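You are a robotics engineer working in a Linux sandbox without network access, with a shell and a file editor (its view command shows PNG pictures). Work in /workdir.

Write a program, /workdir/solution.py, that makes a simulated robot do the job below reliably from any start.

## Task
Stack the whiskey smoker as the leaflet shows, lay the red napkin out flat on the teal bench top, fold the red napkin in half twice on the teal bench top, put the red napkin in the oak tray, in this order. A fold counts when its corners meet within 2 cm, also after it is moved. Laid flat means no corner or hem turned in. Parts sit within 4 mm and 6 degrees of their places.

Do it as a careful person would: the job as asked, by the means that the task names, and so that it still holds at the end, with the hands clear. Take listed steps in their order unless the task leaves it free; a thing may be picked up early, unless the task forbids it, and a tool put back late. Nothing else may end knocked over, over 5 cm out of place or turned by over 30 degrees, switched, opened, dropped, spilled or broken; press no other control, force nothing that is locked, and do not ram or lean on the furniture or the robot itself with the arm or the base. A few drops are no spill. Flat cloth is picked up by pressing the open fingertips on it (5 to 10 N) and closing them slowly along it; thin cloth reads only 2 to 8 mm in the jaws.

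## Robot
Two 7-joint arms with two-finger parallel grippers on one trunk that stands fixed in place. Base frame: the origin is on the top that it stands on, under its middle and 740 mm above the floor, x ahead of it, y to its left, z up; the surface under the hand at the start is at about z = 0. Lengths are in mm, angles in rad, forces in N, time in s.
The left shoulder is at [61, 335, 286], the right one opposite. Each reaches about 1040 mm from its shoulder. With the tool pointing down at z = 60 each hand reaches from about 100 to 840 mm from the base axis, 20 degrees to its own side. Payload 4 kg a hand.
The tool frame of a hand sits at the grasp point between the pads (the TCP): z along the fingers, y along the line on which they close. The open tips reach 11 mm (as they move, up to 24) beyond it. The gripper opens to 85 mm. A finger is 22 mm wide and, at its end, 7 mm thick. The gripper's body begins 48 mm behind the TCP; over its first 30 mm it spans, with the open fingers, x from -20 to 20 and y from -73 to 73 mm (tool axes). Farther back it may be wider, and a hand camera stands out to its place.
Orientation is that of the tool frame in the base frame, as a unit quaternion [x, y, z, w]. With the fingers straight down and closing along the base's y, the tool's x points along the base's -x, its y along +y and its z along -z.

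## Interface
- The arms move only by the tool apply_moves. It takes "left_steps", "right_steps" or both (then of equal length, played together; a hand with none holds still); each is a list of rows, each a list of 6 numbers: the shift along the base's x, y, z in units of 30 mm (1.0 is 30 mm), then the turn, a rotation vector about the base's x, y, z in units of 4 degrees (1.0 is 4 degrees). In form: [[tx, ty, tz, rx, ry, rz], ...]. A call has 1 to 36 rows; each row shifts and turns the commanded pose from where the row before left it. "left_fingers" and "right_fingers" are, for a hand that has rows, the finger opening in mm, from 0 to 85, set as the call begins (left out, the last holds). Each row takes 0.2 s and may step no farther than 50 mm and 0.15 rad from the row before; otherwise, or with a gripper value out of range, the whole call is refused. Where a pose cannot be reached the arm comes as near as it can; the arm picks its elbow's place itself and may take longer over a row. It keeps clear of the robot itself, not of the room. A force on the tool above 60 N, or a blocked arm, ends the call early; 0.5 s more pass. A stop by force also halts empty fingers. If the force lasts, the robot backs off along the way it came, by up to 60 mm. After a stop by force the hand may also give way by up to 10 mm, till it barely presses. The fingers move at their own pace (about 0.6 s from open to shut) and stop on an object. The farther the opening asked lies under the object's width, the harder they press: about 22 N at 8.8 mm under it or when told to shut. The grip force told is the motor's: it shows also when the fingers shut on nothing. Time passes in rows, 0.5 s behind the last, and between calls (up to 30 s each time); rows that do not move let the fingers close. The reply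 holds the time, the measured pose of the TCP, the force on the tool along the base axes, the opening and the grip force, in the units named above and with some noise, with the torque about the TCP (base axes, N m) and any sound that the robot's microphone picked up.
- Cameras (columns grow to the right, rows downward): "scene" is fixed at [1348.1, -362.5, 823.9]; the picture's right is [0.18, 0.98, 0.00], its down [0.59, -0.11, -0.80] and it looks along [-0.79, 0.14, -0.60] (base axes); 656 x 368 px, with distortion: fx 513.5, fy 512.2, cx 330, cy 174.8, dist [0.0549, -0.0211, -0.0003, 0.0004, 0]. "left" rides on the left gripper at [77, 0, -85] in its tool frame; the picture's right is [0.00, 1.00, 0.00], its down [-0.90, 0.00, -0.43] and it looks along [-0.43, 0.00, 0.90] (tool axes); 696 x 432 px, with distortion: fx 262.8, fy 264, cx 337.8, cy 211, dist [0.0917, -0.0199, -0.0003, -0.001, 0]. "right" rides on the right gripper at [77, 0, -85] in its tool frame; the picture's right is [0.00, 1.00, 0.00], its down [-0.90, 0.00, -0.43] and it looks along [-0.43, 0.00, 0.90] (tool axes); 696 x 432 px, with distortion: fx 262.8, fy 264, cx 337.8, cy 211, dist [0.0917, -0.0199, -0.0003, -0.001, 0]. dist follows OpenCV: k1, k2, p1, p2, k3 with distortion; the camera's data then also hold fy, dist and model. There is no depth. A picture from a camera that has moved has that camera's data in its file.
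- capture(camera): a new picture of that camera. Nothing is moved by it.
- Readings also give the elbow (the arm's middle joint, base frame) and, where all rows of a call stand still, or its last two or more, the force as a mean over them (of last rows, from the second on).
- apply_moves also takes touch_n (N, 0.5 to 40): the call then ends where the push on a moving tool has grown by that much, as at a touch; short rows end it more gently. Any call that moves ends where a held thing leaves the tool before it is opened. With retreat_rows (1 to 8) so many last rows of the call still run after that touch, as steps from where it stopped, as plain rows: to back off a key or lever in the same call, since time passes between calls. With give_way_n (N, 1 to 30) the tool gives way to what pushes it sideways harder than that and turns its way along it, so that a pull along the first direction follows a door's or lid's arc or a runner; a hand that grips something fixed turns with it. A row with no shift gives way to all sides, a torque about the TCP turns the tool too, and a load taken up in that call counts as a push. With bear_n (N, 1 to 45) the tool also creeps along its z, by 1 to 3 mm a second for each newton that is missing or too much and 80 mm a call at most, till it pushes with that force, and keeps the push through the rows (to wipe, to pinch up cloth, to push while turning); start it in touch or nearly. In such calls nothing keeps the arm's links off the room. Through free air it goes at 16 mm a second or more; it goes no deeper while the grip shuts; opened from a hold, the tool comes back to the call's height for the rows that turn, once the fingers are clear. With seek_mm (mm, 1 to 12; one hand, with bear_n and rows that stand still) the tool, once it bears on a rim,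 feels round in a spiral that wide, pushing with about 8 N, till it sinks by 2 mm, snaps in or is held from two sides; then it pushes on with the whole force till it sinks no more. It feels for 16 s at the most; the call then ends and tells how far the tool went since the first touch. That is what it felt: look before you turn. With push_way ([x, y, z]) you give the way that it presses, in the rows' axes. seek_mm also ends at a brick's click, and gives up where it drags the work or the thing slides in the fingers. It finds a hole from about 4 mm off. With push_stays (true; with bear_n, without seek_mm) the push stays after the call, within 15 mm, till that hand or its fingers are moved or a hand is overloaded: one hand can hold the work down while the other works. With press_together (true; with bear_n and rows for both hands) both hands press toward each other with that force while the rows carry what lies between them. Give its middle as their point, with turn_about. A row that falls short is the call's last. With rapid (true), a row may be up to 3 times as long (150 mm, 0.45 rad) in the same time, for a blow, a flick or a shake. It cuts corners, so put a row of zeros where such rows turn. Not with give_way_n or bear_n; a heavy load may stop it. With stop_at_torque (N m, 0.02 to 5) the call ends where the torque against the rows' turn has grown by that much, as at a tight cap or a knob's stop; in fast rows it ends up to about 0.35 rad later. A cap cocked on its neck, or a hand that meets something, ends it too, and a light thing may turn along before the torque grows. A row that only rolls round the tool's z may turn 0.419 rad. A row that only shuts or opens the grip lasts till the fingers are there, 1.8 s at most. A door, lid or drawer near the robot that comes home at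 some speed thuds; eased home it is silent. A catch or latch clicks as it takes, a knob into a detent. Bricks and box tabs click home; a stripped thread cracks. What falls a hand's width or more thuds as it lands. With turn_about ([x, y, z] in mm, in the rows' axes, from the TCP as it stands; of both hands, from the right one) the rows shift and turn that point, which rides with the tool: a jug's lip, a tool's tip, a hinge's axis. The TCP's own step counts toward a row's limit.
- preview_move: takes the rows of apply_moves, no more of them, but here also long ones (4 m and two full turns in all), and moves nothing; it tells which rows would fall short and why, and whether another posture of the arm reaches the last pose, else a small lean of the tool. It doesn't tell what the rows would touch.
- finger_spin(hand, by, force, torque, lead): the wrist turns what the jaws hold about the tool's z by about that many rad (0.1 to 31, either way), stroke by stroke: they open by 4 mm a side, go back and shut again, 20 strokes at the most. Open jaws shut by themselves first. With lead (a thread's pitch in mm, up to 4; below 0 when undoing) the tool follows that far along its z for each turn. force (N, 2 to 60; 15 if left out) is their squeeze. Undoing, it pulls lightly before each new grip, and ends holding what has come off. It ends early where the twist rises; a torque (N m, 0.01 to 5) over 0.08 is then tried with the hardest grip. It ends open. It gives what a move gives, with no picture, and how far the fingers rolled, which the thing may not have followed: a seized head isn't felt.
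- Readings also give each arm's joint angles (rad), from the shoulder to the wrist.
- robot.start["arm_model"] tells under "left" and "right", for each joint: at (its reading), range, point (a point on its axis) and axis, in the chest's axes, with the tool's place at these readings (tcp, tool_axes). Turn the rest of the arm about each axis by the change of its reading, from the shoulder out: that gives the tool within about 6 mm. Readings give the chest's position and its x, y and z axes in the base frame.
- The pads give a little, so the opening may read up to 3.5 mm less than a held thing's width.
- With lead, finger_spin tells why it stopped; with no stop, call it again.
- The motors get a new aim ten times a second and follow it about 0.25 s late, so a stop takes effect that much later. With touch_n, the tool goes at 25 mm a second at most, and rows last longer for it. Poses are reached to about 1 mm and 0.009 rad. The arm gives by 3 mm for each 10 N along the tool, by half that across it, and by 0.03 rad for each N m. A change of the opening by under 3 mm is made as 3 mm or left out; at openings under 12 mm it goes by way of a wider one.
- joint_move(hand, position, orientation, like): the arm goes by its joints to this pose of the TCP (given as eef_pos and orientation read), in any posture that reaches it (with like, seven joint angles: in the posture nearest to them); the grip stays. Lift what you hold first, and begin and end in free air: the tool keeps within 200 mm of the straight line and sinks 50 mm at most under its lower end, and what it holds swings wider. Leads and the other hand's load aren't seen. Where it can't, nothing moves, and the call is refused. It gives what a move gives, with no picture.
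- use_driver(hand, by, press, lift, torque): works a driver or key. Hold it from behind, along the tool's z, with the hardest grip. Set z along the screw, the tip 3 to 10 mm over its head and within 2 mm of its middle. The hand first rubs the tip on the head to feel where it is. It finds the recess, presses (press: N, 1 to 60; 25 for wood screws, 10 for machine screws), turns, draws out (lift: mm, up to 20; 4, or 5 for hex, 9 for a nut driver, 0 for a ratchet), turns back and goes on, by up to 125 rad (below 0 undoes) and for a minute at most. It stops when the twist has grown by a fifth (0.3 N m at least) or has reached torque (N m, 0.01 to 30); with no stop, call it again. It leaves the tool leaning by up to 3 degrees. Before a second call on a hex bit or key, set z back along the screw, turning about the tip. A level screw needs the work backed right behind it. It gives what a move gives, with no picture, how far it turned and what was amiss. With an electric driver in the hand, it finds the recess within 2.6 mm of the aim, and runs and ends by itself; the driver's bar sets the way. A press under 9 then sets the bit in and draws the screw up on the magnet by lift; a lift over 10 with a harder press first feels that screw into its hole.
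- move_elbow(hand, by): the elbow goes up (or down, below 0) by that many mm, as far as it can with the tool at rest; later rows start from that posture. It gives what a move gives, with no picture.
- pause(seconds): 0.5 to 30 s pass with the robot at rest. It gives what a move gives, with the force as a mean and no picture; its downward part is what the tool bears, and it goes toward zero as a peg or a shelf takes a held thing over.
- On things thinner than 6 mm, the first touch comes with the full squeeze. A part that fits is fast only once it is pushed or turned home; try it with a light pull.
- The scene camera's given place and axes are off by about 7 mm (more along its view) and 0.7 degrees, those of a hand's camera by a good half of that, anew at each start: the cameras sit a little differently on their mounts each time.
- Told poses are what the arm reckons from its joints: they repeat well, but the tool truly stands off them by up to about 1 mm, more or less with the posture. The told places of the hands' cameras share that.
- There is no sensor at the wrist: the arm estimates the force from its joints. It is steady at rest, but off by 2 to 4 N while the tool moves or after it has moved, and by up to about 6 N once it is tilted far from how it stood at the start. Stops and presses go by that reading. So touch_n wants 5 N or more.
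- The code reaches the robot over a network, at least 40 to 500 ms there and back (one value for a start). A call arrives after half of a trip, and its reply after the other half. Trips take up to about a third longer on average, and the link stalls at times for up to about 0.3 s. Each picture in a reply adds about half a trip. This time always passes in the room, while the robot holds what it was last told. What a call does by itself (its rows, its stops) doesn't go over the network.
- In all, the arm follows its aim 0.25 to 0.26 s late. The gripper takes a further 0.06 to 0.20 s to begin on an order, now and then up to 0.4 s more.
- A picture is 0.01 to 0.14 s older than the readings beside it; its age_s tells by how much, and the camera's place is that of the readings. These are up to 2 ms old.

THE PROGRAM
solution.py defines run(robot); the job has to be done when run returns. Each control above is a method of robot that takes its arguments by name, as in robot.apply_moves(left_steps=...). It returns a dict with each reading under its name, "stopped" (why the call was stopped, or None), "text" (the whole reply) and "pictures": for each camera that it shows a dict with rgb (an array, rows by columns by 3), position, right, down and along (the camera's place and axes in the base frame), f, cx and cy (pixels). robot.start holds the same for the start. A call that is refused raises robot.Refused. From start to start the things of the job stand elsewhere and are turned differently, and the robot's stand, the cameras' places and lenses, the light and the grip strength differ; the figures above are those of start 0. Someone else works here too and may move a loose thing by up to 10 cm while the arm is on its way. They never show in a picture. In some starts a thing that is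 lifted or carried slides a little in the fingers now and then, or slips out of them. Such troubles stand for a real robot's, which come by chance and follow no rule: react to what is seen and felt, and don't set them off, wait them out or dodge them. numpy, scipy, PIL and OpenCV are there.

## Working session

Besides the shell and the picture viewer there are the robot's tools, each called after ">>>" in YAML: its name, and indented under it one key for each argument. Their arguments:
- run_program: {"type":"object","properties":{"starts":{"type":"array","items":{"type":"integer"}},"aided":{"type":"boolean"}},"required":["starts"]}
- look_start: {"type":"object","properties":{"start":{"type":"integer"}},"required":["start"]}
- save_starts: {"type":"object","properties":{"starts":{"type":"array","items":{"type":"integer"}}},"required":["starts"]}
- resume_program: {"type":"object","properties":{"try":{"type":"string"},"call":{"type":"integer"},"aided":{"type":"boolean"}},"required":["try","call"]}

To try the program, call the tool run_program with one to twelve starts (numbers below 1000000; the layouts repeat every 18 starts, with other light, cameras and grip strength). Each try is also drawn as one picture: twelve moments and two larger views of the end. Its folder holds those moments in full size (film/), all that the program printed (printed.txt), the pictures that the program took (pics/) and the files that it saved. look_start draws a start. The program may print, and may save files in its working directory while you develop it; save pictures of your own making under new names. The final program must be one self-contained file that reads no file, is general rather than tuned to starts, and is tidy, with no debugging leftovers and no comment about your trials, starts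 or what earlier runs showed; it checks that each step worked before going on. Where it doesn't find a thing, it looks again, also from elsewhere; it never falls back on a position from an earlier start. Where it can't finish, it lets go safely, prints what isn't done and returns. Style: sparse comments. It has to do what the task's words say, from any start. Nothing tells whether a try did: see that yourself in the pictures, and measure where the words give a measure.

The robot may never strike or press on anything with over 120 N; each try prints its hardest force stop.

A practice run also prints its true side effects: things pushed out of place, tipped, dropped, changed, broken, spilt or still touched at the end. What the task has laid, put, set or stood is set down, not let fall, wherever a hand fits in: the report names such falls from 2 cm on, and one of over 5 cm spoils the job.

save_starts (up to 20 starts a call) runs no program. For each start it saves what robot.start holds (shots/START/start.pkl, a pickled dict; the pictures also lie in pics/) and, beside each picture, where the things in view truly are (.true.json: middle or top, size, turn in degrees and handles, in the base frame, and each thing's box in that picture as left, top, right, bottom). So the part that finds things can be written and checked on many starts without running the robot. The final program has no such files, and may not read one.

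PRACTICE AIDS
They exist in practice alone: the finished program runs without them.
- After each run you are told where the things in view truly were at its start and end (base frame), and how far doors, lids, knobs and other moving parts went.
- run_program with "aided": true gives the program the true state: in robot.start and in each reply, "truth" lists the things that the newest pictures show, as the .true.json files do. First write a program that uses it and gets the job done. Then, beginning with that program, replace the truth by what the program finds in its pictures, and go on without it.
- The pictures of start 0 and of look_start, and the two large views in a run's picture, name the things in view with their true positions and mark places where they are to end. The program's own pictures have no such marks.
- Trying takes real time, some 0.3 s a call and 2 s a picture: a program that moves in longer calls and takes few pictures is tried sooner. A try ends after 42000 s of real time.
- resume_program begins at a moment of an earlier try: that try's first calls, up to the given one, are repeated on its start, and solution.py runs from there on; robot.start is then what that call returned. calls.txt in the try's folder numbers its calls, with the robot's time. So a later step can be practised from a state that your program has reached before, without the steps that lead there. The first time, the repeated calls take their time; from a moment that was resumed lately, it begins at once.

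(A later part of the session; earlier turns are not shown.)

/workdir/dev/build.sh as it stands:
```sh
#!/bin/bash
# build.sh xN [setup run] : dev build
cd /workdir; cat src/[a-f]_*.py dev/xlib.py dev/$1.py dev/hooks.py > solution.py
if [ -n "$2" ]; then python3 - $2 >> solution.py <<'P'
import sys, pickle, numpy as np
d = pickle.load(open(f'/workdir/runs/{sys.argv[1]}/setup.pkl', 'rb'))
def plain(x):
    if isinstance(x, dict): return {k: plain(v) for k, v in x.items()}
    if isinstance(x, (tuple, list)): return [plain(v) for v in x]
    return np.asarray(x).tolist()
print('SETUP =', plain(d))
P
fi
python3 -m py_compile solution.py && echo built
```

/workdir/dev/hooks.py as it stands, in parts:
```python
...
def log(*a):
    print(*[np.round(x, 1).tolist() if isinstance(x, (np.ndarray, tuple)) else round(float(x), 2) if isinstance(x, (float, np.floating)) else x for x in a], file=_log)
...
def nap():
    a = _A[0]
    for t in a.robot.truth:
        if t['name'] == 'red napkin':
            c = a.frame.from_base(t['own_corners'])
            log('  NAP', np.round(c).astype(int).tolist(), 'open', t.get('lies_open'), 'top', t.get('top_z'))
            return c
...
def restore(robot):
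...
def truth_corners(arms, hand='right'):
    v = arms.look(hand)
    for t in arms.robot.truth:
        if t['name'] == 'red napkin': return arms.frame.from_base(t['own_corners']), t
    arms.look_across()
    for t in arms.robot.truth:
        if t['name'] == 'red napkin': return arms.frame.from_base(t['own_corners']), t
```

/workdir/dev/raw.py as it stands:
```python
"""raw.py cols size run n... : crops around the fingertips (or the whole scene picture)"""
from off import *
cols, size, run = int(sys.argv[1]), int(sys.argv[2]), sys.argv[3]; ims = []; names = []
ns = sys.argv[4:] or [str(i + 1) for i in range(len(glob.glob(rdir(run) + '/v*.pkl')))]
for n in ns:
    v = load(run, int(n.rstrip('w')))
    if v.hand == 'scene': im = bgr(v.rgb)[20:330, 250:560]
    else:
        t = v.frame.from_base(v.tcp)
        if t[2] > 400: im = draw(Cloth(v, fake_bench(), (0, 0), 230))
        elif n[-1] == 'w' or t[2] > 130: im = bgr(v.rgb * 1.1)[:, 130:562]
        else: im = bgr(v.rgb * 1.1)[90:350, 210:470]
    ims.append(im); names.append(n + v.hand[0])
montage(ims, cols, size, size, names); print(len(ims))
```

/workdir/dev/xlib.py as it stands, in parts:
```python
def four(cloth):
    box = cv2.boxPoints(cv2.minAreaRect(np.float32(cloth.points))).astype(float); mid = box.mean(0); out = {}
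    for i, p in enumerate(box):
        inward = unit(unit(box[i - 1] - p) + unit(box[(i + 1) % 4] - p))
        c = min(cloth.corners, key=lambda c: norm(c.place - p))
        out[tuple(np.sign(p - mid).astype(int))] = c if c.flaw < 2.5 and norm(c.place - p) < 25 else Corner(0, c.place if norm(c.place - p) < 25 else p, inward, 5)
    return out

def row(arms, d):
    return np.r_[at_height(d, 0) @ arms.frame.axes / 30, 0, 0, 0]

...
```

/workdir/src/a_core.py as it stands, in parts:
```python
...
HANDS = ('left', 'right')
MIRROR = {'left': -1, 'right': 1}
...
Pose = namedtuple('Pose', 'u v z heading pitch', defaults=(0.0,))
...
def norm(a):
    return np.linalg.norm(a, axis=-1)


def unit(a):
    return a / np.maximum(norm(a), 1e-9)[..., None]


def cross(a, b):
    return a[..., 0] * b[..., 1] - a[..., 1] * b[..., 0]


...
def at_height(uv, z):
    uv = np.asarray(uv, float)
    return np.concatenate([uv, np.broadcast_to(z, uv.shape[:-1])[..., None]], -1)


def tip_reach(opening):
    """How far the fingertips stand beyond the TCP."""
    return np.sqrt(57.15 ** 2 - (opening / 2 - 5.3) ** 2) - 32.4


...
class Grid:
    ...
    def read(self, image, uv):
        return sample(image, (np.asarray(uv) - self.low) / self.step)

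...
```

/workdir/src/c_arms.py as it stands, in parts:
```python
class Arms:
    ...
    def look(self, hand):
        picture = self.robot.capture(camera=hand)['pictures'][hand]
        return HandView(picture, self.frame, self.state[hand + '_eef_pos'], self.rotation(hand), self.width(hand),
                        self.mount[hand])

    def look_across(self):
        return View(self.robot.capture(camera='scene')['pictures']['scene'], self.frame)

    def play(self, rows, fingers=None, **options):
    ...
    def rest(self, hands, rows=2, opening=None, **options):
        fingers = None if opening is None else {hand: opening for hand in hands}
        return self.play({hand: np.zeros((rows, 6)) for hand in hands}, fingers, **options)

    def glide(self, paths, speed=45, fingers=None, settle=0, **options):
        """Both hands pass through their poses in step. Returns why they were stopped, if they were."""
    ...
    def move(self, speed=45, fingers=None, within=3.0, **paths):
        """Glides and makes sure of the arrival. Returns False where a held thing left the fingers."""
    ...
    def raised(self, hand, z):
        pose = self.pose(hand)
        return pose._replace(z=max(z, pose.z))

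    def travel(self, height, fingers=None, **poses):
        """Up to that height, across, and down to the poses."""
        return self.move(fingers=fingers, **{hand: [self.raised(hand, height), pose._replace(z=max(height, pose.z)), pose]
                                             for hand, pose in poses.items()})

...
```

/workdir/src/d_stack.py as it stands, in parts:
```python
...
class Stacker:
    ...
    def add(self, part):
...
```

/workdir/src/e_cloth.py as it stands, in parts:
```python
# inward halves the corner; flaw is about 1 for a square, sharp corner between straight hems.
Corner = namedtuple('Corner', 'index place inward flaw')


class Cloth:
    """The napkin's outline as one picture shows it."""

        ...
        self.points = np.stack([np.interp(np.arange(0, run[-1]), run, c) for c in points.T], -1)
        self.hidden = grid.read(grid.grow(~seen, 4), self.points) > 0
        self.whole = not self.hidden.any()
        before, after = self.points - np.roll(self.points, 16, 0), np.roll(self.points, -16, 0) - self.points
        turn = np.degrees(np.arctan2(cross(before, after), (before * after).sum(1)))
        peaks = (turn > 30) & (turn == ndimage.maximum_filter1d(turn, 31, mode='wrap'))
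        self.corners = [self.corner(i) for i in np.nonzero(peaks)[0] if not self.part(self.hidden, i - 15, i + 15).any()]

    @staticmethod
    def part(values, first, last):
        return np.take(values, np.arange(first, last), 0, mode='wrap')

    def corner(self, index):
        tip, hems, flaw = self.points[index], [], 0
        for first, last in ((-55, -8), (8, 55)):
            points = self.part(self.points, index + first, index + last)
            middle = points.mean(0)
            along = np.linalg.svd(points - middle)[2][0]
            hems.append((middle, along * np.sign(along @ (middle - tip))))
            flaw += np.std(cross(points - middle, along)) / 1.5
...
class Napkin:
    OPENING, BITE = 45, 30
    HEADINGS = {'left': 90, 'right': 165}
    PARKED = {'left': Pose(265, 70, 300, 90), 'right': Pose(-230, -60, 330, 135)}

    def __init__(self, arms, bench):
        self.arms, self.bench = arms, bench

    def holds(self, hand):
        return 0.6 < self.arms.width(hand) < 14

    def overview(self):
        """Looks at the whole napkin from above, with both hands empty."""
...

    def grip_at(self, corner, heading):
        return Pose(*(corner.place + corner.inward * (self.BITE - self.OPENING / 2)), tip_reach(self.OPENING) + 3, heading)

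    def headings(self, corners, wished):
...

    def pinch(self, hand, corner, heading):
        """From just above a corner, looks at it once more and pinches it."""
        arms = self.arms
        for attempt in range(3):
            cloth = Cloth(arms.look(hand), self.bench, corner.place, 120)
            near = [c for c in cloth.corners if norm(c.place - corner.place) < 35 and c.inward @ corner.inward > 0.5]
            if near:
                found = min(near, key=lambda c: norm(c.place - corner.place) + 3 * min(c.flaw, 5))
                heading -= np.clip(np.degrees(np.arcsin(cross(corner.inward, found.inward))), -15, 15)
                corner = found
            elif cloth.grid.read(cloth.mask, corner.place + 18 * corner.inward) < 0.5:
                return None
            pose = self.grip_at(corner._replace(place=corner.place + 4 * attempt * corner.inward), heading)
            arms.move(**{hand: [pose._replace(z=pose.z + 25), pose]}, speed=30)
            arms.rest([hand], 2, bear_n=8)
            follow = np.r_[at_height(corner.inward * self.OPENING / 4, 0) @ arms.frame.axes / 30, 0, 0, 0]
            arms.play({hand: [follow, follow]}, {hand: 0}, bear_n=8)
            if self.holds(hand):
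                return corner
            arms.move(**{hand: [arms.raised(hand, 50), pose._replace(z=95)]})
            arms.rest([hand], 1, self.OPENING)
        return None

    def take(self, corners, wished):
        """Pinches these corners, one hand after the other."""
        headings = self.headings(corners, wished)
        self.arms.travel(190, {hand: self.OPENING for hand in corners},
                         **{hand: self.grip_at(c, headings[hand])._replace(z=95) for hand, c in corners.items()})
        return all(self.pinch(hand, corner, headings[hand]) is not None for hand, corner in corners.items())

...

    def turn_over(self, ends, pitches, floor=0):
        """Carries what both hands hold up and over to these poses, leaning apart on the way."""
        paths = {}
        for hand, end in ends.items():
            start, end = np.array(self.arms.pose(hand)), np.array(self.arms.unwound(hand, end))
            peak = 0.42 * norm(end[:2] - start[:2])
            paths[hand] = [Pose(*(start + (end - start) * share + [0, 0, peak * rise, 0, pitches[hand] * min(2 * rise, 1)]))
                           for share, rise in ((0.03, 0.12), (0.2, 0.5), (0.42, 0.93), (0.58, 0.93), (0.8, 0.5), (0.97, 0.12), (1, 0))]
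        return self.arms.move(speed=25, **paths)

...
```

View /workdir/view/a.png

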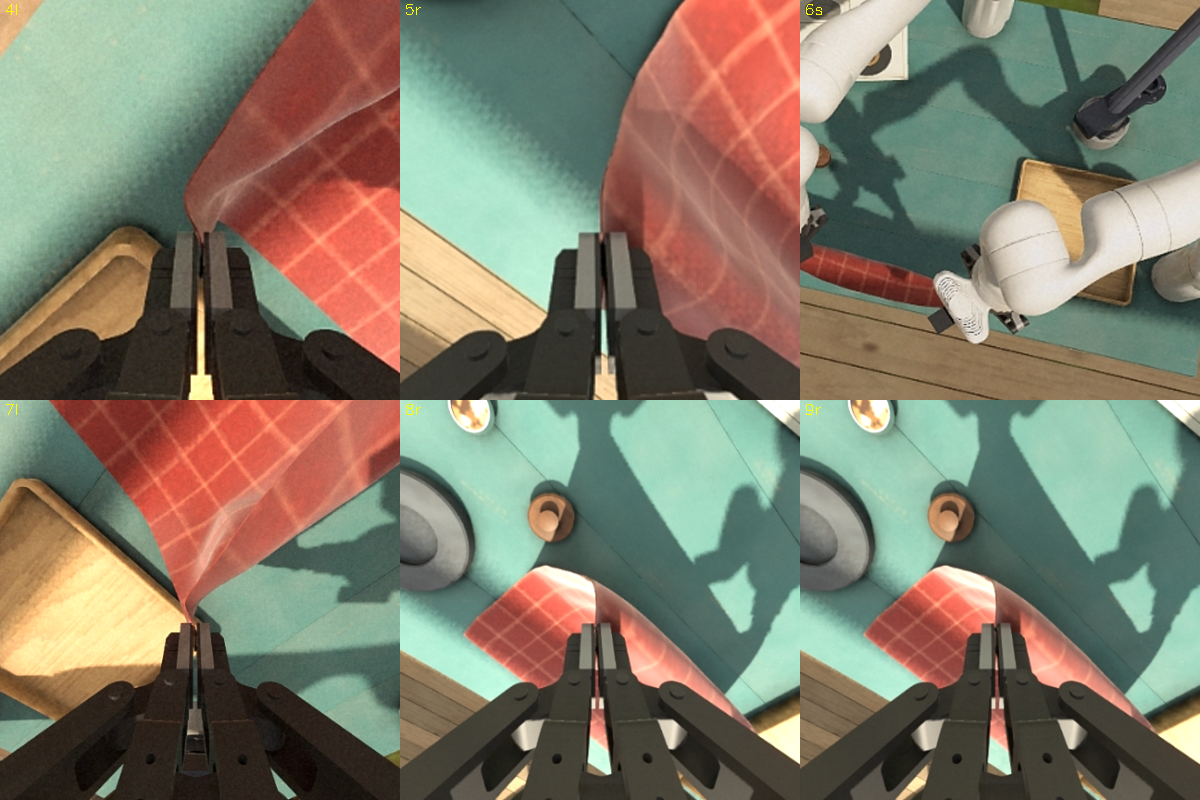

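```bash
cd /workdir; sed -n '84,92p' runs/027_start37/calls.txt | cut -c1-400; grep -h "bear_n" runs/02[3-7]*/log.txt | grep -v "w4[0-9]\.\|w3[0-9]\.\|w6[0-9]\." | cut -c1-100 | head -70
```

```text
84 160.2 s apply_moves
85 160.3 s capture
86 163.1 s apply_moves
87 164.3 s apply_moves
88 165.7 s apply_moves
89 171.6 s apply_moves
90 171.7 s capture
91 176.8 s apply_moves
92 178.0 s apply_moves
 #34 t82 l(139.0 12.5 25.1 h175 p0) w2.0 g29 Fz7 {'bear_n': 8} 
 #46 t104 r(-138.4 20.4 26.7 h150 p0) w0.0 g23 Fz8 {'bear_n': 8} 
 #54 t116 r(-131.0 26.0 27.4 h144 p0) w2.3 g28 Fz8 {'bear_n': 8} 
 #69 t148 l(42.6 36.4 25.0 h108 p0) w1.6 g28 Fz8 {'bear_n': 8} 
 #73 t154 r(-215.0 -127.3 25.1 h190 p0) w1.6 g28 Fz8 {'bear_n': 8} 
 #88 t186 l(143.2 166.9 25.2 h136 p0) w1.6 g29 Fz9 {'bear_n': 8} 
 #92 t192 r(-122.5 154.8 25.7 h216 p0) w2.0 g29 Fz8 {'bear_n': 8} 
 #34 t63 l(140.3 11.8 25.2 h177 p0) w1.4 g42 Fz8 {'bear_n': 8} 
 #46 t82 r(-196.7 17.8 25.9 h127 p0) w1.1 g42 Fz8 {'bear_n': 8} 
 #60 t111 l(77.7 54.9 25.4 h109 p1) w1.4 g42 Fz9 {'bear_n': 8} 
 #75 t131 r(-180.0 -92.6 25.4 h162 p0) w1.4 g41 Fz8 {'bear_n': 8} 
 #89 t162 l(96.3 150.7 25.2 h123 p1) w0.0 g32 Fz7 {'bear_n': 8} 
 #97 t171 l(101.2 157.5 25.4 h124 p0) w1.4 g41 Fz8 {'bear_n': 8} 
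 #34 t71 l(137.4 14.1 25.1 h175 p0) w1.5 g22 Fz7 {'bear_n': 8} 
 #46 t92 r(-3.2 29.2 25.7 h139 p0) w2.0 g26 Fz8 {'bear_n': 8} 
 #63 t121 l(86.0 12.9 25.2 h129 p0) w1.5 g26 Fz8 {'bear_n': 8} 
 #67 t130 r(-183.4 -5.1 25.3 h56 p-0) w0.0 g9 Fz8 {'bear_n': 8} 
 #75 t139 r(-183.7 1.2 25.5 h52 p-0) w1.5 g26 Fz8 {'bear_n': 8} 
 #89 t168 l(156.7 161.1 25.0 h140 p0) w1.5 g26 Fz8 {'bear_n': 8} 
 #93 t173 r(-143.3 175.8 24.7 h45 p-0) w1.5 g26 Fz8 {'bear_n': 8} 
 #4 t165 r(-121.6 112.6 24.9 h224 p0) w6.8 g2 Fz14 {'bear_n': 8} 
 #16 t175 r(-95.7 93.3 24.8 h225 p0) w3.6 g10 Fz14 {'bear_n': 8} 
 #28 t186 r(-71.9 75.8 24.7 h226 p0) w3.6 g4 Fz11 {'bear_n': 8} 
 #40 t196 r(-41.7 52.0 25.0 h227 p0) w8.3 g6 Fz14 {'bear_n': 8} 
 #52 t208 r(-134.1 -126.8 24.9 h135 p0) w1.2 g26 Fz10 {'bear_n': 8} 
 #64 t219 r(-135.2 -126.1 24.9 h135 p0) w1.5 g13 Fz20 {'bear_n': 8} 
 #76 t230 r(-138.9 -129.6 24.5 h135 p0) w4.8 g3 Fz12 {'bear_n': 8} 
 #88 t240 r(-152.0 -138.5 24.9 h136 p0) w1.5 g26 Fz15 {'bear_n': 8} 
 #4 t166 l(151.8 -157.0 25.0 h45 p0) w0.0 g20 Fz12 {'bear_n': 12} 
 #14 t179 l(133.0 -140.8 25.2 h33 p1) w2.4 g3 Fz11 {'bear_n': 8} 
 #18 t183 r(-146.7 -147.8 24.9 h134 p0) w1.5 g26 Fz13 {'bear_n': 8} 
 #29 t205 l(-149.0 146.4 25.7 h193 p-0) w2.0 g23 Fz9 {'bear_n': 8} 
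 #33 t209 r(-165.7 35.8 25.2 h138 p0) w1.5 g25 Fz12 {'bear_n': 8} 
 #5 t166 l(135.1 138.6 25.4 h137 p0) w13.3 g1 Fz10 {'bear_n': 8} 
 #6 t167 l(131.1 134.5 25.2 h138 p0) w1.5 g4 Fz7 {'bear_n': 8} 
 #10 t174 r(-150.3 144.3 24.9 h43 p0) w12.8 g0 Fz4 {'bear_n': 8} 
 #11 t175 r(-144.9 139.9 24.6 h43 p0) w1.5 g26 Fz5 {'bear_n': 8} 
 #5 t166 l(142.5 145.1 24.4 h137 p0) w14.5 g2 Fz13 {'bear_n': 8} 
 #6 t172 l(142.5 144.9 25.3 h137 p0) w1.5 g8 Fz8 {'bear_n': 8} 
 #10 t179 r(-145.3 140.2 24.2 h43 p-0) w12.1 g0 Fz8 {'bear_n': 8} 
 #11 t181 r(-145.5 140.6 24.7 h43 p0) w1.5 g26 Fz7 {'bear_n': 8} 
```

```bash
cd /workdir; cat dev/x5.py; grep -n "NAP\|#" runs/026_start37/log.txt | cut -c1-150 | sed -n '8,30p'; cat src/b_parts.py | head -40
```

```text
def run(robot):
    arms, bench = restore(robot); n = Napkin(arms, bench)
    k = four(n.overview())
    G = dict(left=(35, 47), right=(45, 30))
    for hand, key, h in (('left', (1, 1), 135), ('right', (-1, 1), 45)):
        xpinch(arms, hand, k[key].place, k[key].inward, h, *G[hand])
    half = (arms.pose('left').u - arms.pose('right').u) / 2 + 2; f = bench.front
    n.carry([(half, 140, 80, -35), (half, 60, 200, -10), (half, 100, 370, 0)])
    arms.look_across()
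    n.carry([(half, f + 40, 370, 0), (half, f + 40, 170, 0), (half, f - 20, 80, 0), (half, -135, 60, 10)])
    for h in HANDS: arms.look(h)
    n.carry([(half, -110, 80, 10), (half, 0, 160, 0)], 30)
    for h in HANDS: arms.look(h)
    C, _ = truth_corners(arms); nap()
    low = C[np.argsort(C[:, 2])[:2], :2]; low = low[np.argsort(low[:, 0])]; e = unit(low[1] - low[0]); m = np.array([e[1], -e[0]])
    inward = dict(right=unit(e + m), left=unit(m - e)); ends = dict(right=low[0] + inward['right'] * G['right'][1], left=low[1] + inward['left'] * G['left'][1])
    arms.move(speed=20, **{h: [Pose(*(ends[h] + 25 * m), 60, 90 - MIRROR[h] * 35), Pose(*ends[h], 33, 90 - MIRROR[h] * 45)] for h in HANDS})
    for h in HANDS: arms.look(h)
    nap()
    xrelease(arms, {h: -inward[h] for h in HANDS}, {h: G[h][0] for h in HANDS})
    n.overview()
13: #8 t172 r(-160.7 154.1 28.5 h43 p0) w44.9 g0 Fz-0  
14: #9 t173 r(-160.9 153.7 22.4 h43 p0) w44.9 g0 Fz1 {'bear_n': 8} 
15: #10 t174 r(-150.3 144.3 24.9 h43 p0) w12.8 g0 Fz4 {'bear_n': 8} 
16: #11 t175 r(-144.9 139.9 24.6 h43 p0) w1.5 g26 Fz5 {'bear_n': 8} 
18:  NAP [[-161, -167, 1], [-148, 138, 1], [135, 142, 0], [153, -150, 10]] open 0.95 top 12.0
19: #13 t178 l(140.6 98.5 366.7 h90 p-0) w1.2 g3 Fz-2 r(-139.9 98.2 365.9 h90 p0) w1.5 g26 Fz-0  
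20: #14 t179 l(139.2 100.2 369.4 h90 p-0) w1.2 g2 Fz-2 r(-139.4 100.8 369.2 h90 p0) w1.5 g26 Fz-0  
22:  NAP [[-184, 83, 46], [-142, 101, 345], [146, 120, 336], [129, 98, 38]] open 0.15 top 355.0
23: #16 t185 l(140.2 -135.3 60.7 h80 p-0) w1.2 g3 Fz1 r(-141.1 -135.0 61.4 h100 p-0) w1.5 g26 Fz-0  
26: #19 t188 l(140.1 1.0 160.3 h90 p0) w1.2 g3 Fz-2 r(-138.9 -0.2 159.7 h90 p0) w1.5 g25 Fz0  
30:  NAP [[-183, 166, 1], [-142, 1, 136], [152, 15, 123], [146, 174, 1]] open 0.61 top 145.0
31: #23 t191 l(114.3 115.8 59.1 h125 p-0) w0.0 g0 Fz0 r(-161.2 120.7 59.1 h55 p-0) w1.5 g26 Fz-1  in row 9 (left hand): the held thing left the tool; 
34:  NAP [[-183, 170, 1], [-165, 119, 35], [142, 141, 2], [146, 174, 1]] open 0.58 top 45.0
35: #26 t192 l(126.6 128.2 59.0 h125 p-0) w35.2 g0 Fz-1 r(-177.9 136.0 58.9 h55 p-0) w45.2 g0 Fz-0  
38: #29 t195 l(126.3 128.2 94.4 h125 p-0) w35.2 g0 Fz0 r(-177.5 135.8 95.4 h55 p0) w45.2 g0 Fz-0  
42:  NAP [[-188, 192, 1], [-186, 145, 2], [135, 138, 2], [139, 171, 1]] open 0.56 top 14.0
44: #33 t200 l(265.1 68.8 299.1 h90 p0) w85.2 g0 Fz-2 r(0.6 -59.7 429.8 h180 p10) w85.2 g0 Fz-0  
47:  NAP [[-188, 192, 1], [-186, 145, 2], [135, 138, 2], [139, 171, 1]] open 0.56 top 14.0


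# An edge is a circle on top of a wall; seat is the height of the part's foot in the stack.
Edge = namedtuple('Edge', 'kind radius top bottom')
Part = namedtuple('Part', 'name radius height seat grip_width grip_tips edges')
COASTER = Part('slate coaster', 58, 18, 0, 0, 0, (Edge('rim', 58, 16, 0), Edge('hole', 28.2, 18, 18)))
GLASS = Part('tasting glass', 30, 66, 11, 58, 30, (Edge('ring', 28, 66, 66),))
CHIMNEY = Part('smoker chimney', 31, 36, 69, 42, 18,
               (Edge('hole', 12.5, 36, 36), Edge('rim', 21, 36, 36), Edge('rim', 31, 14, 8)))
BASKET = Part('chip basket', 15, 24, 91, 30, 15.5, (Edge('rim', 15, 24, 24),))
LID = Part('smoker lid', 22, 32, 105, 18, 20, (Edge('rim', 9, 32, 32), Edge('rim', 22, 15, 0)))
PARTS = (COASTER, GLASS, CHIMNEY, BASKET, LID)


def spot_part(view, part, grid):
    """The likeliest place of a part that stands on the bench, and how well it fits (0 to 1)."""
    rgb, seen = view.colours(grid.uv, {GLASS: 66, BASKET: 24}.get(part, 16))
    green, yellow = tints(rgb, seen)
    teal = is_teal(green, yellow) & seen
    r = part.radius
    if part is GLASS:
        light = np.log(cv2.GaussianBlur(rgb[..., 0], (0, 0), 0.6))
        ridge = [grid.shifted(light, d * 28) - np.maximum(grid.shifted(light, d * 22), grid.shifted(light, d * 34))
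                 for d in way(np.arange(0, 360, 15))]
        score = np.mean(np.clip(np.array(ridge) / 0.05, -0.5, 1), 0)
        score *= (grid.ring_mean(teal, 36, 48) > 0.5) & (grid.ring_mean(seen & (green > -0.14), 0, 24) > 0.85)
    else:
        if part is COASTER:
            own = (green > -0.24) & (yellow < 0.025)
        else:
            own = (green > -0.42) & (yellow > (-0.04 if part is BASKET else 0.035))
        own &= seen & ~teal
        score = grid.ring_mean(own, 0.45 * r, 0.9 * r) + grid.ring_mean(teal, r + 4, r + 11) - 1
        if part is BASKET:
            score -= grid.ring_mean(~teal, r + 2, r + 6)
    best = np.unravel_index(np.argmax(score), grid.shape)
    return grid.uv[best], score[best]


def edge_strength(view, centre, edge, heights, directions, offsets):
```

```bash
cd /workdir; python3 - <<'P'
import re
s = open('src/e_cloth.py').read()
s = s[:s.index("\n    def turn_over(self")]
s = s.replace("""Corner = namedtuple('Corner', 'index place inward flaw')
""", """Corner = namedtuple('Corner', 'index place inward flaw')
# depth is the inner finger's distance from the tip. Only with both fingers on the cloth do all layers come up.
Bite = namedtuple('Bite', 'opening depth')
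TIP, RIDGE = Bite(45, 30), Bite(34, 50)
""")
s = s.replace("    OPENING, BITE = 45, 30\n", "")
s = s.replace("""    def grip_at(self, corner, heading):
        return Pose(*(corner.place + corner.inward * (self.BITE - self.OPENING / 2)), tip_reach(self.OPENING) + 3, heading)
""", """    @staticmethod
    def grip_at(corner, heading, bite=TIP):
        return Pose(*(corner.place + corner.inward * (bite.depth - bite.opening / 2)), tip_reach(bite.opening) + 3, heading)
""")
a, b = s.index("    def pinch(self"), s.index("    def take(self")
s = s[:a] + '''    def pinch(self, hand, corner, heading, bite=TIP):
        """From just above a corner, looks at it once more and pinches it."""
        arms = self.arms
        for attempt in range(3):
            cloth = Cloth(arms.look(hand), self.bench, corner.place, 120)
            near = [c for c in cloth.corners if norm(c.place - corner.place) < 35 and c.inward @ corner.inward > 0.5]
            if near:
                found = min(near, key=lambda c: norm(c.place - corner.place) + 3 * min(c.flaw, 5))
                heading -= np.clip(np.degrees(np.arcsin(cross(corner.inward, found.inward))), -15, 15)
                corner = found
            elif cloth.grid.read(cloth.mask, corner.place + 18 * corner.inward) < 0.5:
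                return None
            pose = self.grip_at(corner._replace(place=corner.place + 4 * attempt * corner.inward), heading, bite)
            arms.move(**{hand: [pose._replace(z=pose.z + 25), pose]}, speed=30)
            arms.rest([hand], 2, bear_n=8)
            follow = np.r_[at_height(corner.inward * bite.opening / 4, 0) @ arms.frame.axes / 30, 0, 0, 0]
            arms.play({hand: [follow, follow]}, {hand: 0}, bear_n=8)
            arms.glide({hand: [arms.raised(hand, arms.pose(hand).z + 3)]}, fingers={hand: 0}, settle=1)
            if self.holds(hand):
                return corner
            arms.move(**{hand: [arms.raised(hand, 50), pose._replace(z=95)]})
            arms.rest([hand], 1, bite.opening)
        return None

''' + s[b:]
s = s.replace("self.OPENING", "TIP.opening")
open('src/e_cloth.py', 'w').write(s)
P
cat > dev/x7.py <<'P'
def xtake(n, k, heads, bite):
    n.arms.travel(150, {h: bite.opening for h in k}, **{h: n.grip_at(c, heads[h], bite)._replace(z=95, pitch=PITCH.get(h, 0)) for h, c in k.items()})
    for h, c in k.items():
        n.pinch(h, c, heads[h], bite); truth_corners(n.arms, h); nap()
PITCH = {}
def xfold(n, k, d, heads, hang, pitch, bite, path, s0, mid):
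    arms = n.arms; d = np.array(d, float)
    xtake(n, k, heads, bite)
    P = {h: arms.pose(h) for h in HANDS}
    e = np.array([d[1], -d[0]]); half = norm(np.subtract(P['left'][:2], P['right'][:2])) / 2 + 1
    s1 = (np.add(P['left'][:2], P['right'][:2]) / 2) @ d; t1 = (np.add(P['left'][:2], P['right'][:2]) / 2) @ e
    def st(s, z, t=mid, w=1): return {h: Pose(*(d * s + e * (t - MIRROR[h] * half)), z, heads[h] + w * (hang[h] - heads[h]), pitch[h]) for h in HANDS}
    def go(L, speed=40): return arms.move(speed=speed, **{h: [x[h] for x in L] for h in HANDS})
    go([st(s1 - 15, 65, t1, 0), st(s1 - 45, 115, t1, 0.3)])
    for h in HANDS: arms.look(h)
    nap()
    go([st(s1 - 100, 260, t1)] + [st(*p) for p in path[0]])
    arms.look_across()
    go([st(*p) for p in path[1]], 30)
    for h in HANDS: arms.look(h)
    nap()
    T = {h: d * s0 + e * (mid - MIRROR[h] * (half + bite.depth * .7)) for h in HANDS}
    def leg(z, slack=0):
        a = 25; w = np.clip((z - 40) / 90, 0, 1)
        e2 = unit(T['left'] - T['right']); d2 = np.array([-e2[1], e2[0]]); mid2 = (T['left'] + T['right']) / 2 - d2 * bite.depth * .707
        return {h: Pose(*(mid2 - MIRROR[h] * half * e2 - d2 * (slack + np.sqrt(z * z + 2 * a * z) - a * np.arccosh(1 + z / a))), z + 24.5, heads[h] + w * (hang[h] - heads[h]), pitch[h] * min(z / 60, 1)) for h in HANDS}
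    for z, slack in ((135, 30), (90, 10)):
        go([leg(z, slack)], 25)
        for h in HANDS:
            cl = Cloth(arms.look(h), n.bench, T[h], 90)
            near = [c for c in cl.corners if c.inward @ (d - MIRROR[h] * e) < -0.9 and norm(c.place - T[h]) < 70]
            if near: T[h] = max(near, key=lambda c: c.place @ (d - MIRROR[h] * e)).place
        log('targets', T['left'], T['right'])
    go([leg(z) for z in (65, 35, 18, 10)], 25)
    for h in HANDS: arms.look(h)
    nap()
    arms.rest(HANDS, 1, 30)
    arms.move(**{h: arms.raised(h, 95) for h in HANDS}, speed=30)
    for h in HANDS: arms.look(h)

def run(robot):
    arms, bench = restore(robot); n = Napkin(arms, bench); f = bench.front
    k = four(n.overview())
    xfold(n, dict(left=k[1, 1], right=k[-1, 1]), (0, 1), dict(left=135, right=45), dict(left=90, right=90), dict(left=0, right=0), TIP,
          ([(120, 370), (f + 40, 370)], [(f + 40, 190), (f - 20, 120), (-90, 120)]), 150, 0)
    k = four(n.overview())
    H = dict(left=225, right=135)
    xfold(n, dict(left=k[-1, 1], right=k[-1, -1]), (-1, 0), H, H, dict(left=-10, right=12), RIDGE,
          ([(30, 360), (110, 355)], [(85, 325), (-80, 170), (-150, 160)]), 50, 40)
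    n.overview()
P
dev/build.sh x7 023_start37
```

```text
built
```

>>> resume_program:
  try: "023_start37"
  call: 83
  aided: true

```text
start 37: the program ran to its end; ended at 246 s after 77 calls; force stops 0; side effects: none; picture: runs/028_start37/film.png
truly, at the start (base frame, mm): slate coaster middle [656.0, -227.0, 9.0], turned 155.0 degrees; tasting glass middle [729.0, -394.0, 33.0], turned 121.0 degrees; smoker chimney middle [650.0, -440.0, 18.0], turned 133.0 degrees; chip basket middle [570.0, -326.0, 12.0], turned 152.0 degrees; smoker lid middle [516.0, -246.0, 16.0], turned 134.0 degrees; red napkin middle [398.0, -69.0, 21.0], its own corners [[453.0, -134.0, 1.0], [340.0, -124.0, 1.0], [337.0, 47.0, 1.0], [497.0, -27.0, 1.0]], 31% lying open; teal bench top top [318.0, -177.0, 0.0], turned 135.0 degrees; leaflet middle [406.0, -484.0, 133.0], turned 150.0 degrees
truly, at the end (base frame, mm): slate coaster middle [656.0, -227.0, 9.0], turned 155.0 degrees; tasting glass middle [729.0, -394.0, 33.0], turned 121.0 degrees; smoker chimney middle [650.0, -440.0, 18.0], turned 133.0 degrees; chip basket middle [570.0, -326.0, 12.0], turned 152.0 degrees; smoker lid middle [516.0, -246.0, 16.0], turned 134.0 degrees; red napkin middle [400.0, -16.0, 6.0], its own corners [[392.0, -14.0, 2.0], [513.0, 10.0, 2.0], [546.0, 32.0, 1.0], [374.0, -203.0, 28.0]], 38% lying open; teal bench top top [318.0, -177.0, 0.0], turned 135.0 degrees; tray top [173.0, 152.0, 6.0], turned 135.0 degrees; oak tray middle [173.0, 152.0, 13.0], turned 135.0 degrees
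```

```bash
cd /workdir; cat > dev/L.sh <<'P'
#!/bin/bash
# compact log: L.sh run [from] [to]
awk '!(/NAP/ && $0==last){print} /NAP/{last=$0}' /workdir/runs/$1*/log.txt | grep -v "^< \|truth_corners" | sed 's/\.[0-9]\([ )]\)/\1/g; s/ p-\?0)/)/g; s/, / /g; s/  look \(.\)[a-z]* v0*\([0-9]*\).*/ \1\2/; s/{.bear_n.: 8}/B/' | awk '/^ [lrs][0-9]+$/{printf "%s", $0; next}{print}' | sed -n "${2:-1},${3:-999}p" | cut -c1-200
P
chmod +x dev/L.sh; dev/L.sh 028
```

```text
> overview
 #1 t160 l(264 70 299 h90) w84 g0 Fz-1 r(0 -59 429 h180 p10) w84 g0 Fz-0  
 r1  cloth v001 area 0.95 whole 1 (143 -168 f6) (163 -153 f4) (165 165 f0) (-166 159 f0) (-165 -168 f1)
  NAP [[-164 -168 1] [-172 160 1] [161 164 6] [151 -155 10]] open 0.99 top 10.0
 #3 t165 l(160 160 95 h135) w44 g0 Fz-0 r(-162 153 95 h45) w44 g0 Fz-1  
> pinch left 135 [45 30]
 l2  cloth v002 area 0.11 whole 0 (165 167 f1)
 #5 t167 l(159 161 24 h138) w44 g0 Fz0  
 #6 t168 l(159 161 22 h138) w45 g1 Fz8 B 
 #7 t170 l(141 149 25 h138) w1 g26 Fz11 B 
 #8 t171 l(141 148 25 h138 p1) w1 g26 Fz5  
  NAP [[-156 -162 1] [-167 165 1] [142 147 8] [159 -143 10]] open 0.95 top 11.0
> pinch right 45 [45 30]
 r4  cloth v004 area 0.11 whole 0 (-167 166 f0)
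 #11 t173 r(-161 161 25 h45) w44 g0 Fz-0  
 #12 t174 r(-161 161 22 h45) w45 g1 Fz6 B 
 #13 t175 r(-147 148 24 h45) w1 g25 Fz8 B 
 #14 t176 r(-146 147 24 h45) w1 g26 Fz5  
  NAP [[-159 -161 1] [-147 147 1] [142 147 8] [155 -142 10]] open 0.97 top 11.0
 #16 t178 l(143 101 112 h121 p-1) w1 g26 Fz-3 r(-145 101 111 h59) w1 g26 Fz-0  
 #17 t179 l(141 103 114 h121) w1 g25 Fz-2 r(-147 102 115 h59) w1 g26 Fz0  
 l6 r7  NAP [[-159 -161 1] [-149 102 91] [142 101 97] [156 -141 10]] open 0.83 top 102.0
 #20 t183 l(145 231 369 h90) w1 g26 Fz-0 r(-144 232 369 h89 p5) w1 g25 Fz-0  
 s8  NAP [[-184 222 50] [-147 240 348] [146 231 353] [128 220 40]] open 0.12 top 358.0
 #22 t189 l(145 -89 119 h90) w1 g26 Fz-2 r(-144 -90 119 h90) w1 g26 Fz0  
 l9 r10  NAP [[-181 155 1] [-146 -90 96] [148 -90 103] [146 168 1]] open 0.79 top 106.0
 #25 t192 l(144 3 159 h90) w1 g26 Fz0 r(-144 4 159 h90) w1 g26 Fz-1  
 l11  cloth v011 area 0.07 whole 0 (150 172 f1)
  NAP [[-181 155 1] [-146 5 136] [146 3 142] [146 168 1]] open 0.56 top 146.0
 r12  cloth v012 area 0.09 whole 0 (-181 156 f1)
targets [150.0 171.9] [-180.7 155.9]
 #28 t194 l(134 82 114 h110) w1 g25 Fz1 r(-154 69 114 h70) w1 g26 Fz-1  
 l13  cloth v013 area 0.07 whole 0 (151 173 f1)
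  NAP [[-181 157 1] [-156 68 91] [135 82 98] [146 168 1]] open 0.51 top 101.0
 r14  cloth v014 area 0.05 whole 0 (-182 157 f1)
  NAP [[-181 157 1] [-156 68 91] [135 82 98] [146 168 1]] open 0.51 top 102.0
targets [151.0 172.7] [-181.9 156.7]
 #31 t197 l(130 147 34 h135) w1 g26 Fz1 r(-159 134 34 h45) w1 g26 Fz1  
 l15 r16  NAP [[-182 156 1] [-161 133 11] [131 145 17] [138 171 1]] open 0 top 21.0
 #34 t198 l(129 147 34 h135) w29 g0 Fz1 r(-159 133 34 h45) w29 g0 Fz0  
 #35 t200 l(129 148 94 h135) w29 g0 Fz-0 r(-159 133 95 h45) w29 g0 Fz-1  
 l17 r18> overview
 #38 t205 l(265 69 299 h90) w85 g0 Fz-0 r(1 -59 429 h180 p10) w84 g0 Fz-1  
 r19  cloth v019 area 0.48 whole 1 (163 11 f1) (147 169 f1) (-179 156 f1) (-178 -9 f0)
  NAP [[-182 156 1] [-170 146 2] [133 156 25] [143 170 1]] open 0.51 top 25.0
 #40 t210 l(-156 133 96 h225) w34 g0 Fz-0 r(-156 15 95 h135) w34 g0 Fz0  
> pinch left 225 [34 50]
 l20  cloth v020 area 0.11 whole 0 (-181 158 f1)
 #42 t211 l(-156 134 26 h225) w34 g0 Fz1  
 #43 t212 l(-157 134 24 h225) w34 g1 Fz7 B 
 #44 t214 l(-145 122 25 h225) w2 g26 Fz7 B 
 #45 t215 l(-145 122 25 h225) w2 g26 Fz4  
  NAP [[-182 154 1] [-146 122 2] [133 157 25] [143 170 1]] open 0 top 25.0
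> pinch right 135 [34 50]
 r22  cloth v022 area 0.08 whole 0 (-179 -8 f0)
 #48 t217 r(-155 15 90 h135) w34 g0 Fz0  
 #49 t218 r(-156 16 26 h135) w34 g0 Fz0  
 #50 t219 r(-156 16 24 h135) w34 g0 Fz8 B 
 #51 t221 r(-150 26 25 h134) w1 g18 Fz10 B 
 #52 t222 r(-149 26 25 h134) w1 g21 Fz4  
  NAP [[-182 159 1] [-145 126 2] [134 158 24] [144 171 1]] open 0.49 top 24.0
 #54 t224 l(-102 124 112 h225 p-8) w2 g26 Fz-1 r(-96 27 113 h136 p12) w1 g20 Fz-0  
 #55 t224 l(-102 127 115 h225 p-10) w2 g26 Fz-1 r(-102 24 114 h135 p12) w1 g20 Fz-0  
 l24 r25  NAP [[-182 142 1] [-104 124 91] [135 157 25] [144 170 1]] open 0.46 top 110.0
 #58 t228 l(-110 91 354 h225 p-10) w2 g26 Fz-0 r(-110 -11 354 h135 p12) w1 g20 Fz-1  
 s26  NAP [[-154 -2 158] [-113 89 331] [-83 147 54] [-131 -44 1]] open 0.16 top 350.0
 #60 t231 l(150 92 159 h225 p-10) w2 g26 Fz1 r(151 -10 159 h135 p12) w1 g20 Fz-0  
 l27 r28  NAP [[51 -6 3] [147 89 136] [-31 151 1] [-69 -143 25]] open 0.45 top 154.0
 #63 t233 l(109 92 159 h225 p-10) w2 g25 Fz-1 r(108 -12 159 h135 p12) w1 g20 Fz-1  
 l29  cloth v029 area 0.08 whole 0 (-30 154 f3)
  NAP [[49 -6 2] [106 89 136] [-31 151 1] [-68 -144 25]] open 0 top 155.0
 r30  cloth v030 area 0.14 whole 0 
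targets [-30.1 153.6] [-50.0 -46.5]
 #66 t235 l(67 94 114 h225 p-10) w2 g26 Fz-0 r(57 -8 114 h135 p12) w1 g20 Fz-0  
 l31  cloth v031 area 0.08 whole 0 (-29 153 f3)
  NAP [[48 6 3] [65 91 91] [-31 151 1] [-68 -144 25]] open 0 top 110.0
 r32  cloth v032 area 0.14 whole 0 
targets [-29.1 153.3] [-50.0 -46.5]
 #69 t238 l(3 100 34 h225 p-2) w2 g26 Fz1 r(-6 -1 34 h135 p2) w1 g20 Fz1  
 l33 r34  NAP [[44 9 2] [4 100 11] [-31 151 1] [-68 -144 25]] open 0.38 top 33.0
 #72 t239 l(3 100 34 h225 p-2) w30 g0 Fz1 r(-6 -1 35 h135 p2) w29 g0 Fz0  
 #73 t241 l(3 100 95 h225 p-1) w30 g0 Fz-1 r(-7 -1 95 h135 p2) w29 g0 Fz-0  
 l35 r36> overview
 #76 t246 l(265 70 300 h90) w85 g0 Fz-1 r(0 -58 429 h180 p10) w85 g0 Fz-1  
 r37  cloth v037 area 0.37 whole 1 (106 -67 f5) (135 135 f0) (-28 151 f2) (-75 -140 f6)
  NAP [[47 10 2] [-22 112 2] [-30 151 1] [-74 -137 28]] open 0.38 top 32.0
```

```bash
cd /workdir/dev; python3 raw.py 4 300 028_start37 15 16 17 18 19 20 21 22 23 24 25 37 && echo ok
```

```text
12
ok
```

View /workdir/view/a.png

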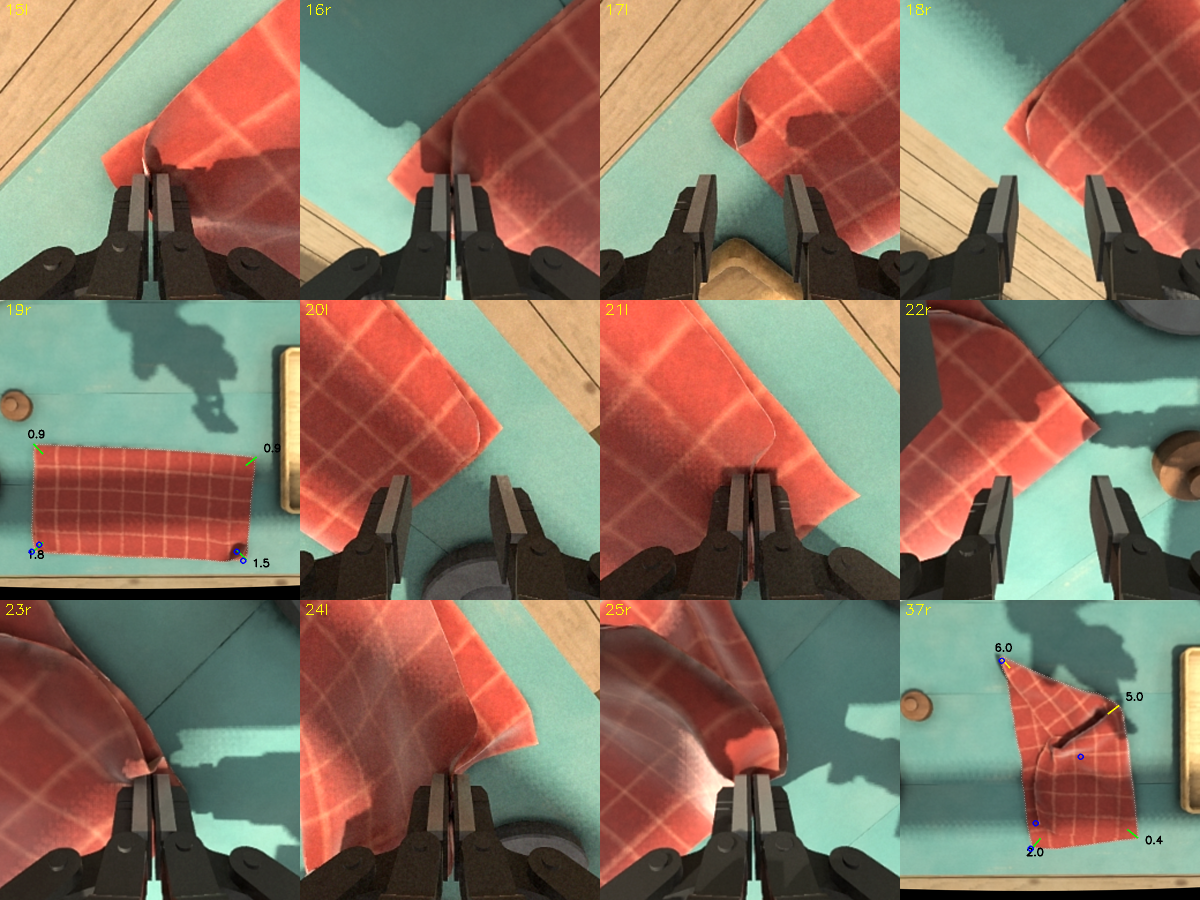

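```bash
cd /workdir; grep -n "" runs/028_start37/calls.txt | sed -n '118,124p'; cat > dev/x8.py <<'P'
def test(arms, hand, at, inward, h, opening, force, shifted):
    pose = Pose(*at, tip_reach(opening) + 5, h)
    log('TEST', np.array(at), opening, force, shifted)
    arms.travel(90, {hand: opening}, **{hand: pose})
    arms.rest([hand], 3, bear_n=force)
    arms.play({hand: [row(arms, np.array(inward) * opening / 4 * shifted)] * 2}, {hand: 0}, bear_n=force)
    arms.look(hand)
    p = arms.pose(hand)
    arms.move(**{hand: p._replace(z=65)}, fingers={hand: 0}, speed=20)
    truth_corners(arms, hand); nap()
    arms.move(**{hand: p._replace(z=32)}, speed=20)
    arms.rest([hand], 1, 30)
    arms.move(**{hand: p._replace(z=90)})
    return truth_corners(arms, hand)[0]

def run(robot):
    arms, bench = restore(robot); n = Napkin(arms, bench)
    i = unit(np.array([1, -1.]))
    test(arms, 'right', np.array([-182, 156]) + i * 50, i, 45, 36, 8, 1)
    test(arms, 'right', (-40, 122), (0, -1), 90, 40, 8, 0)
    test(arms, 'right', (40, 115), (0, -1), 90, 60, 15, 0)
    test(arms, 'right', (0, 50), (0, -1), 90, 40, 5, 0)
    i = unit(np.array([-1, -1.]))
    test(arms, 'right', np.array([143, 170]) + i * 55, i, 135, 40, 8, 0)
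P
dev/build.sh x8 023_start37
```

```text
118:118 199.6 s apply_moves
119:119 199.7 s capture
120:120 199.9 s capture
121:121 204.8 s apply_moves
122:122 205.0 s capture
123:123 209.8 s apply_moves
124:124 209.9 s capture
built
```

>>> resume_program:
  try: "028_start37"
  call: 121
  aided: true

```text
start 37: the program ran to its end; ended at 275 s after 54 calls; force stops 0; side effects: none; picture: runs/029_start37/film.png
truly, at the start (base frame, mm): slate coaster middle [656.0, -227.0, 9.0], turned 155.0 degrees; tasting glass middle [729.0, -394.0, 33.0], turned 121.0 degrees; smoker chimney middle [650.0, -440.0, 18.0], turned 133.0 degrees; chip basket middle [570.0, -326.0, 12.0], turned 152.0 degrees; smoker lid middle [516.0, -246.0, 16.0], turned 134.0 degrees; red napkin middle [398.0, -69.0, 21.0], its own corners [[453.0, -134.0, 1.0], [340.0, -124.0, 1.0], [337.0, 47.0, 1.0], [497.0, -27.0, 1.0]], 31% lying open; teal bench top top [318.0, -177.0, 0.0], turned 135.0 degrees; leaflet middle [406.0, -484.0, 133.0], turned 150.0 degrees
truly, at the end (base frame, mm): slate coaster middle [656.0, -227.0, 9.0], turned 155.0 degrees; tasting glass middle [729.0, -394.0, 33.0], turned 121.0 degrees; smoker chimney middle [650.0, -440.0, 18.0], turned 133.0 degrees; chip basket middle [570.0, -326.0, 12.0], turned 152.0 degrees; smoker lid middle [516.0, -246.0, 16.0], turned 134.0 degrees; red napkin middle [482.0, 15.0, 4.0], its own corners [[642.0, -72.0, 1.0], [612.0, -36.0, 2.0], [463.0, 155.0, 9.0], [423.0, 167.0, 1.0]], 47% lying open; teal bench top top [318.0, -177.0, 0.0], turned 135.0 degrees; tray top [173.0, 152.0, 6.0], turned 135.0 degrees; oak tray middle [173.0, 152.0, 13.0], turned 135.0 degrees
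```

```bash
cd /workdir/dev; ./L.sh 029 | grep -v "w29\|w30\|w[3-6][0-9] g0"; python3 raw.py 5 260 029_start37 1 4 7 10 13 2 5 8 11 14 3 6 9 12 15 && echo ok
```

```text
TEST [-146.6 120.6] 36 8 1
 #3 t212 r(-135 110 24 h45) w2 g26 Fz7 B 
 r1 #5 t214 r(-133 108 59 h45) w2 g26 Fz-1  
 #6 t215 r(-135 110 64 h45) w2 g26 Fz-1  
  NAP [[-173 148 1] [-140 116 17] [134 156 25] [143 170 1]] open 0 top 52.0
 #8 t216 r(-134 110 31 h45) w2 g25 Fz2  
TEST [-40 122] 40 8 0
 #13 t223 r(-39 123 23 h90) w40 g2 Fz8 B 
 #14 t229 r(-39 125 25 h90) w3 g3 Fz7 B 
 r4 #16 t231 r(-39 122 59 h90) w1 g26 Fz-1  
 #17 t231 r(-40 125 66 h90) w1 g26 Fz-0  
  NAP [[-177 152 1] [-124 148 2] [132 176 9] [142 173 1]] open 0.47 top 57.0
 #19 t233 r(-39 125 31 h90) w1 g26 Fz0  
TEST [40 115] 60 15 0
 #24 t238 r(39 116 19 h90) w61 g4 Fz14 {'bear_n': 15} 
 #25 t244 r(40 116 24 h90) w3 g9 Fz15 {'bear_n': 15} 
 r7 #27 t245 r(40 115 57 h90) w2 g8 Fz-0  
 #28 t246 r(40 116 65 h90) w2 g8 Fz-1  
  NAP [[-176 152 1] [-127 154 2] [103 146 5] [134 161 1]] open 0.37 top 64.0
 #30 t248 r(40 115 32 h90) w2 g8 Fz2  
TEST [0 50] 40 5 0
 #36 t259 r(0 50 25 h90) w1 g6 Fz5 {'bear_n': 5} 
 r10 #38 t260 r(0 49 62 h90) w1 g5 Fz-0  
  NAP [[-177 148 1] [-130 153 2] [115 170 6] [147 175 1]] open 0.44 top 47.0
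 #40 t261 r(1 51 32 h90) w1 g6 Fz0  
TEST [104.1 131.1] 40 8 0
 #45 t268 r(103 132 23 h135) w40 g1 Fz6 B 
 #46 t269 r(105 133 27 h136) w2 g26 Fz10 B 
 r13 #48 t270 r(103 130 59 h135) w1 g26 Fz-1  
 #49 t271 r(105 134 65 h136) w1 g26 Fz-0  
  NAP [[-171 146 1] [-124 150 2] [115 155 30] [146 146 1]] open 0.45 top 54.0
 #51 t272 r(105 133 32 h135) w1 g26 Fz2  
15
ok
```

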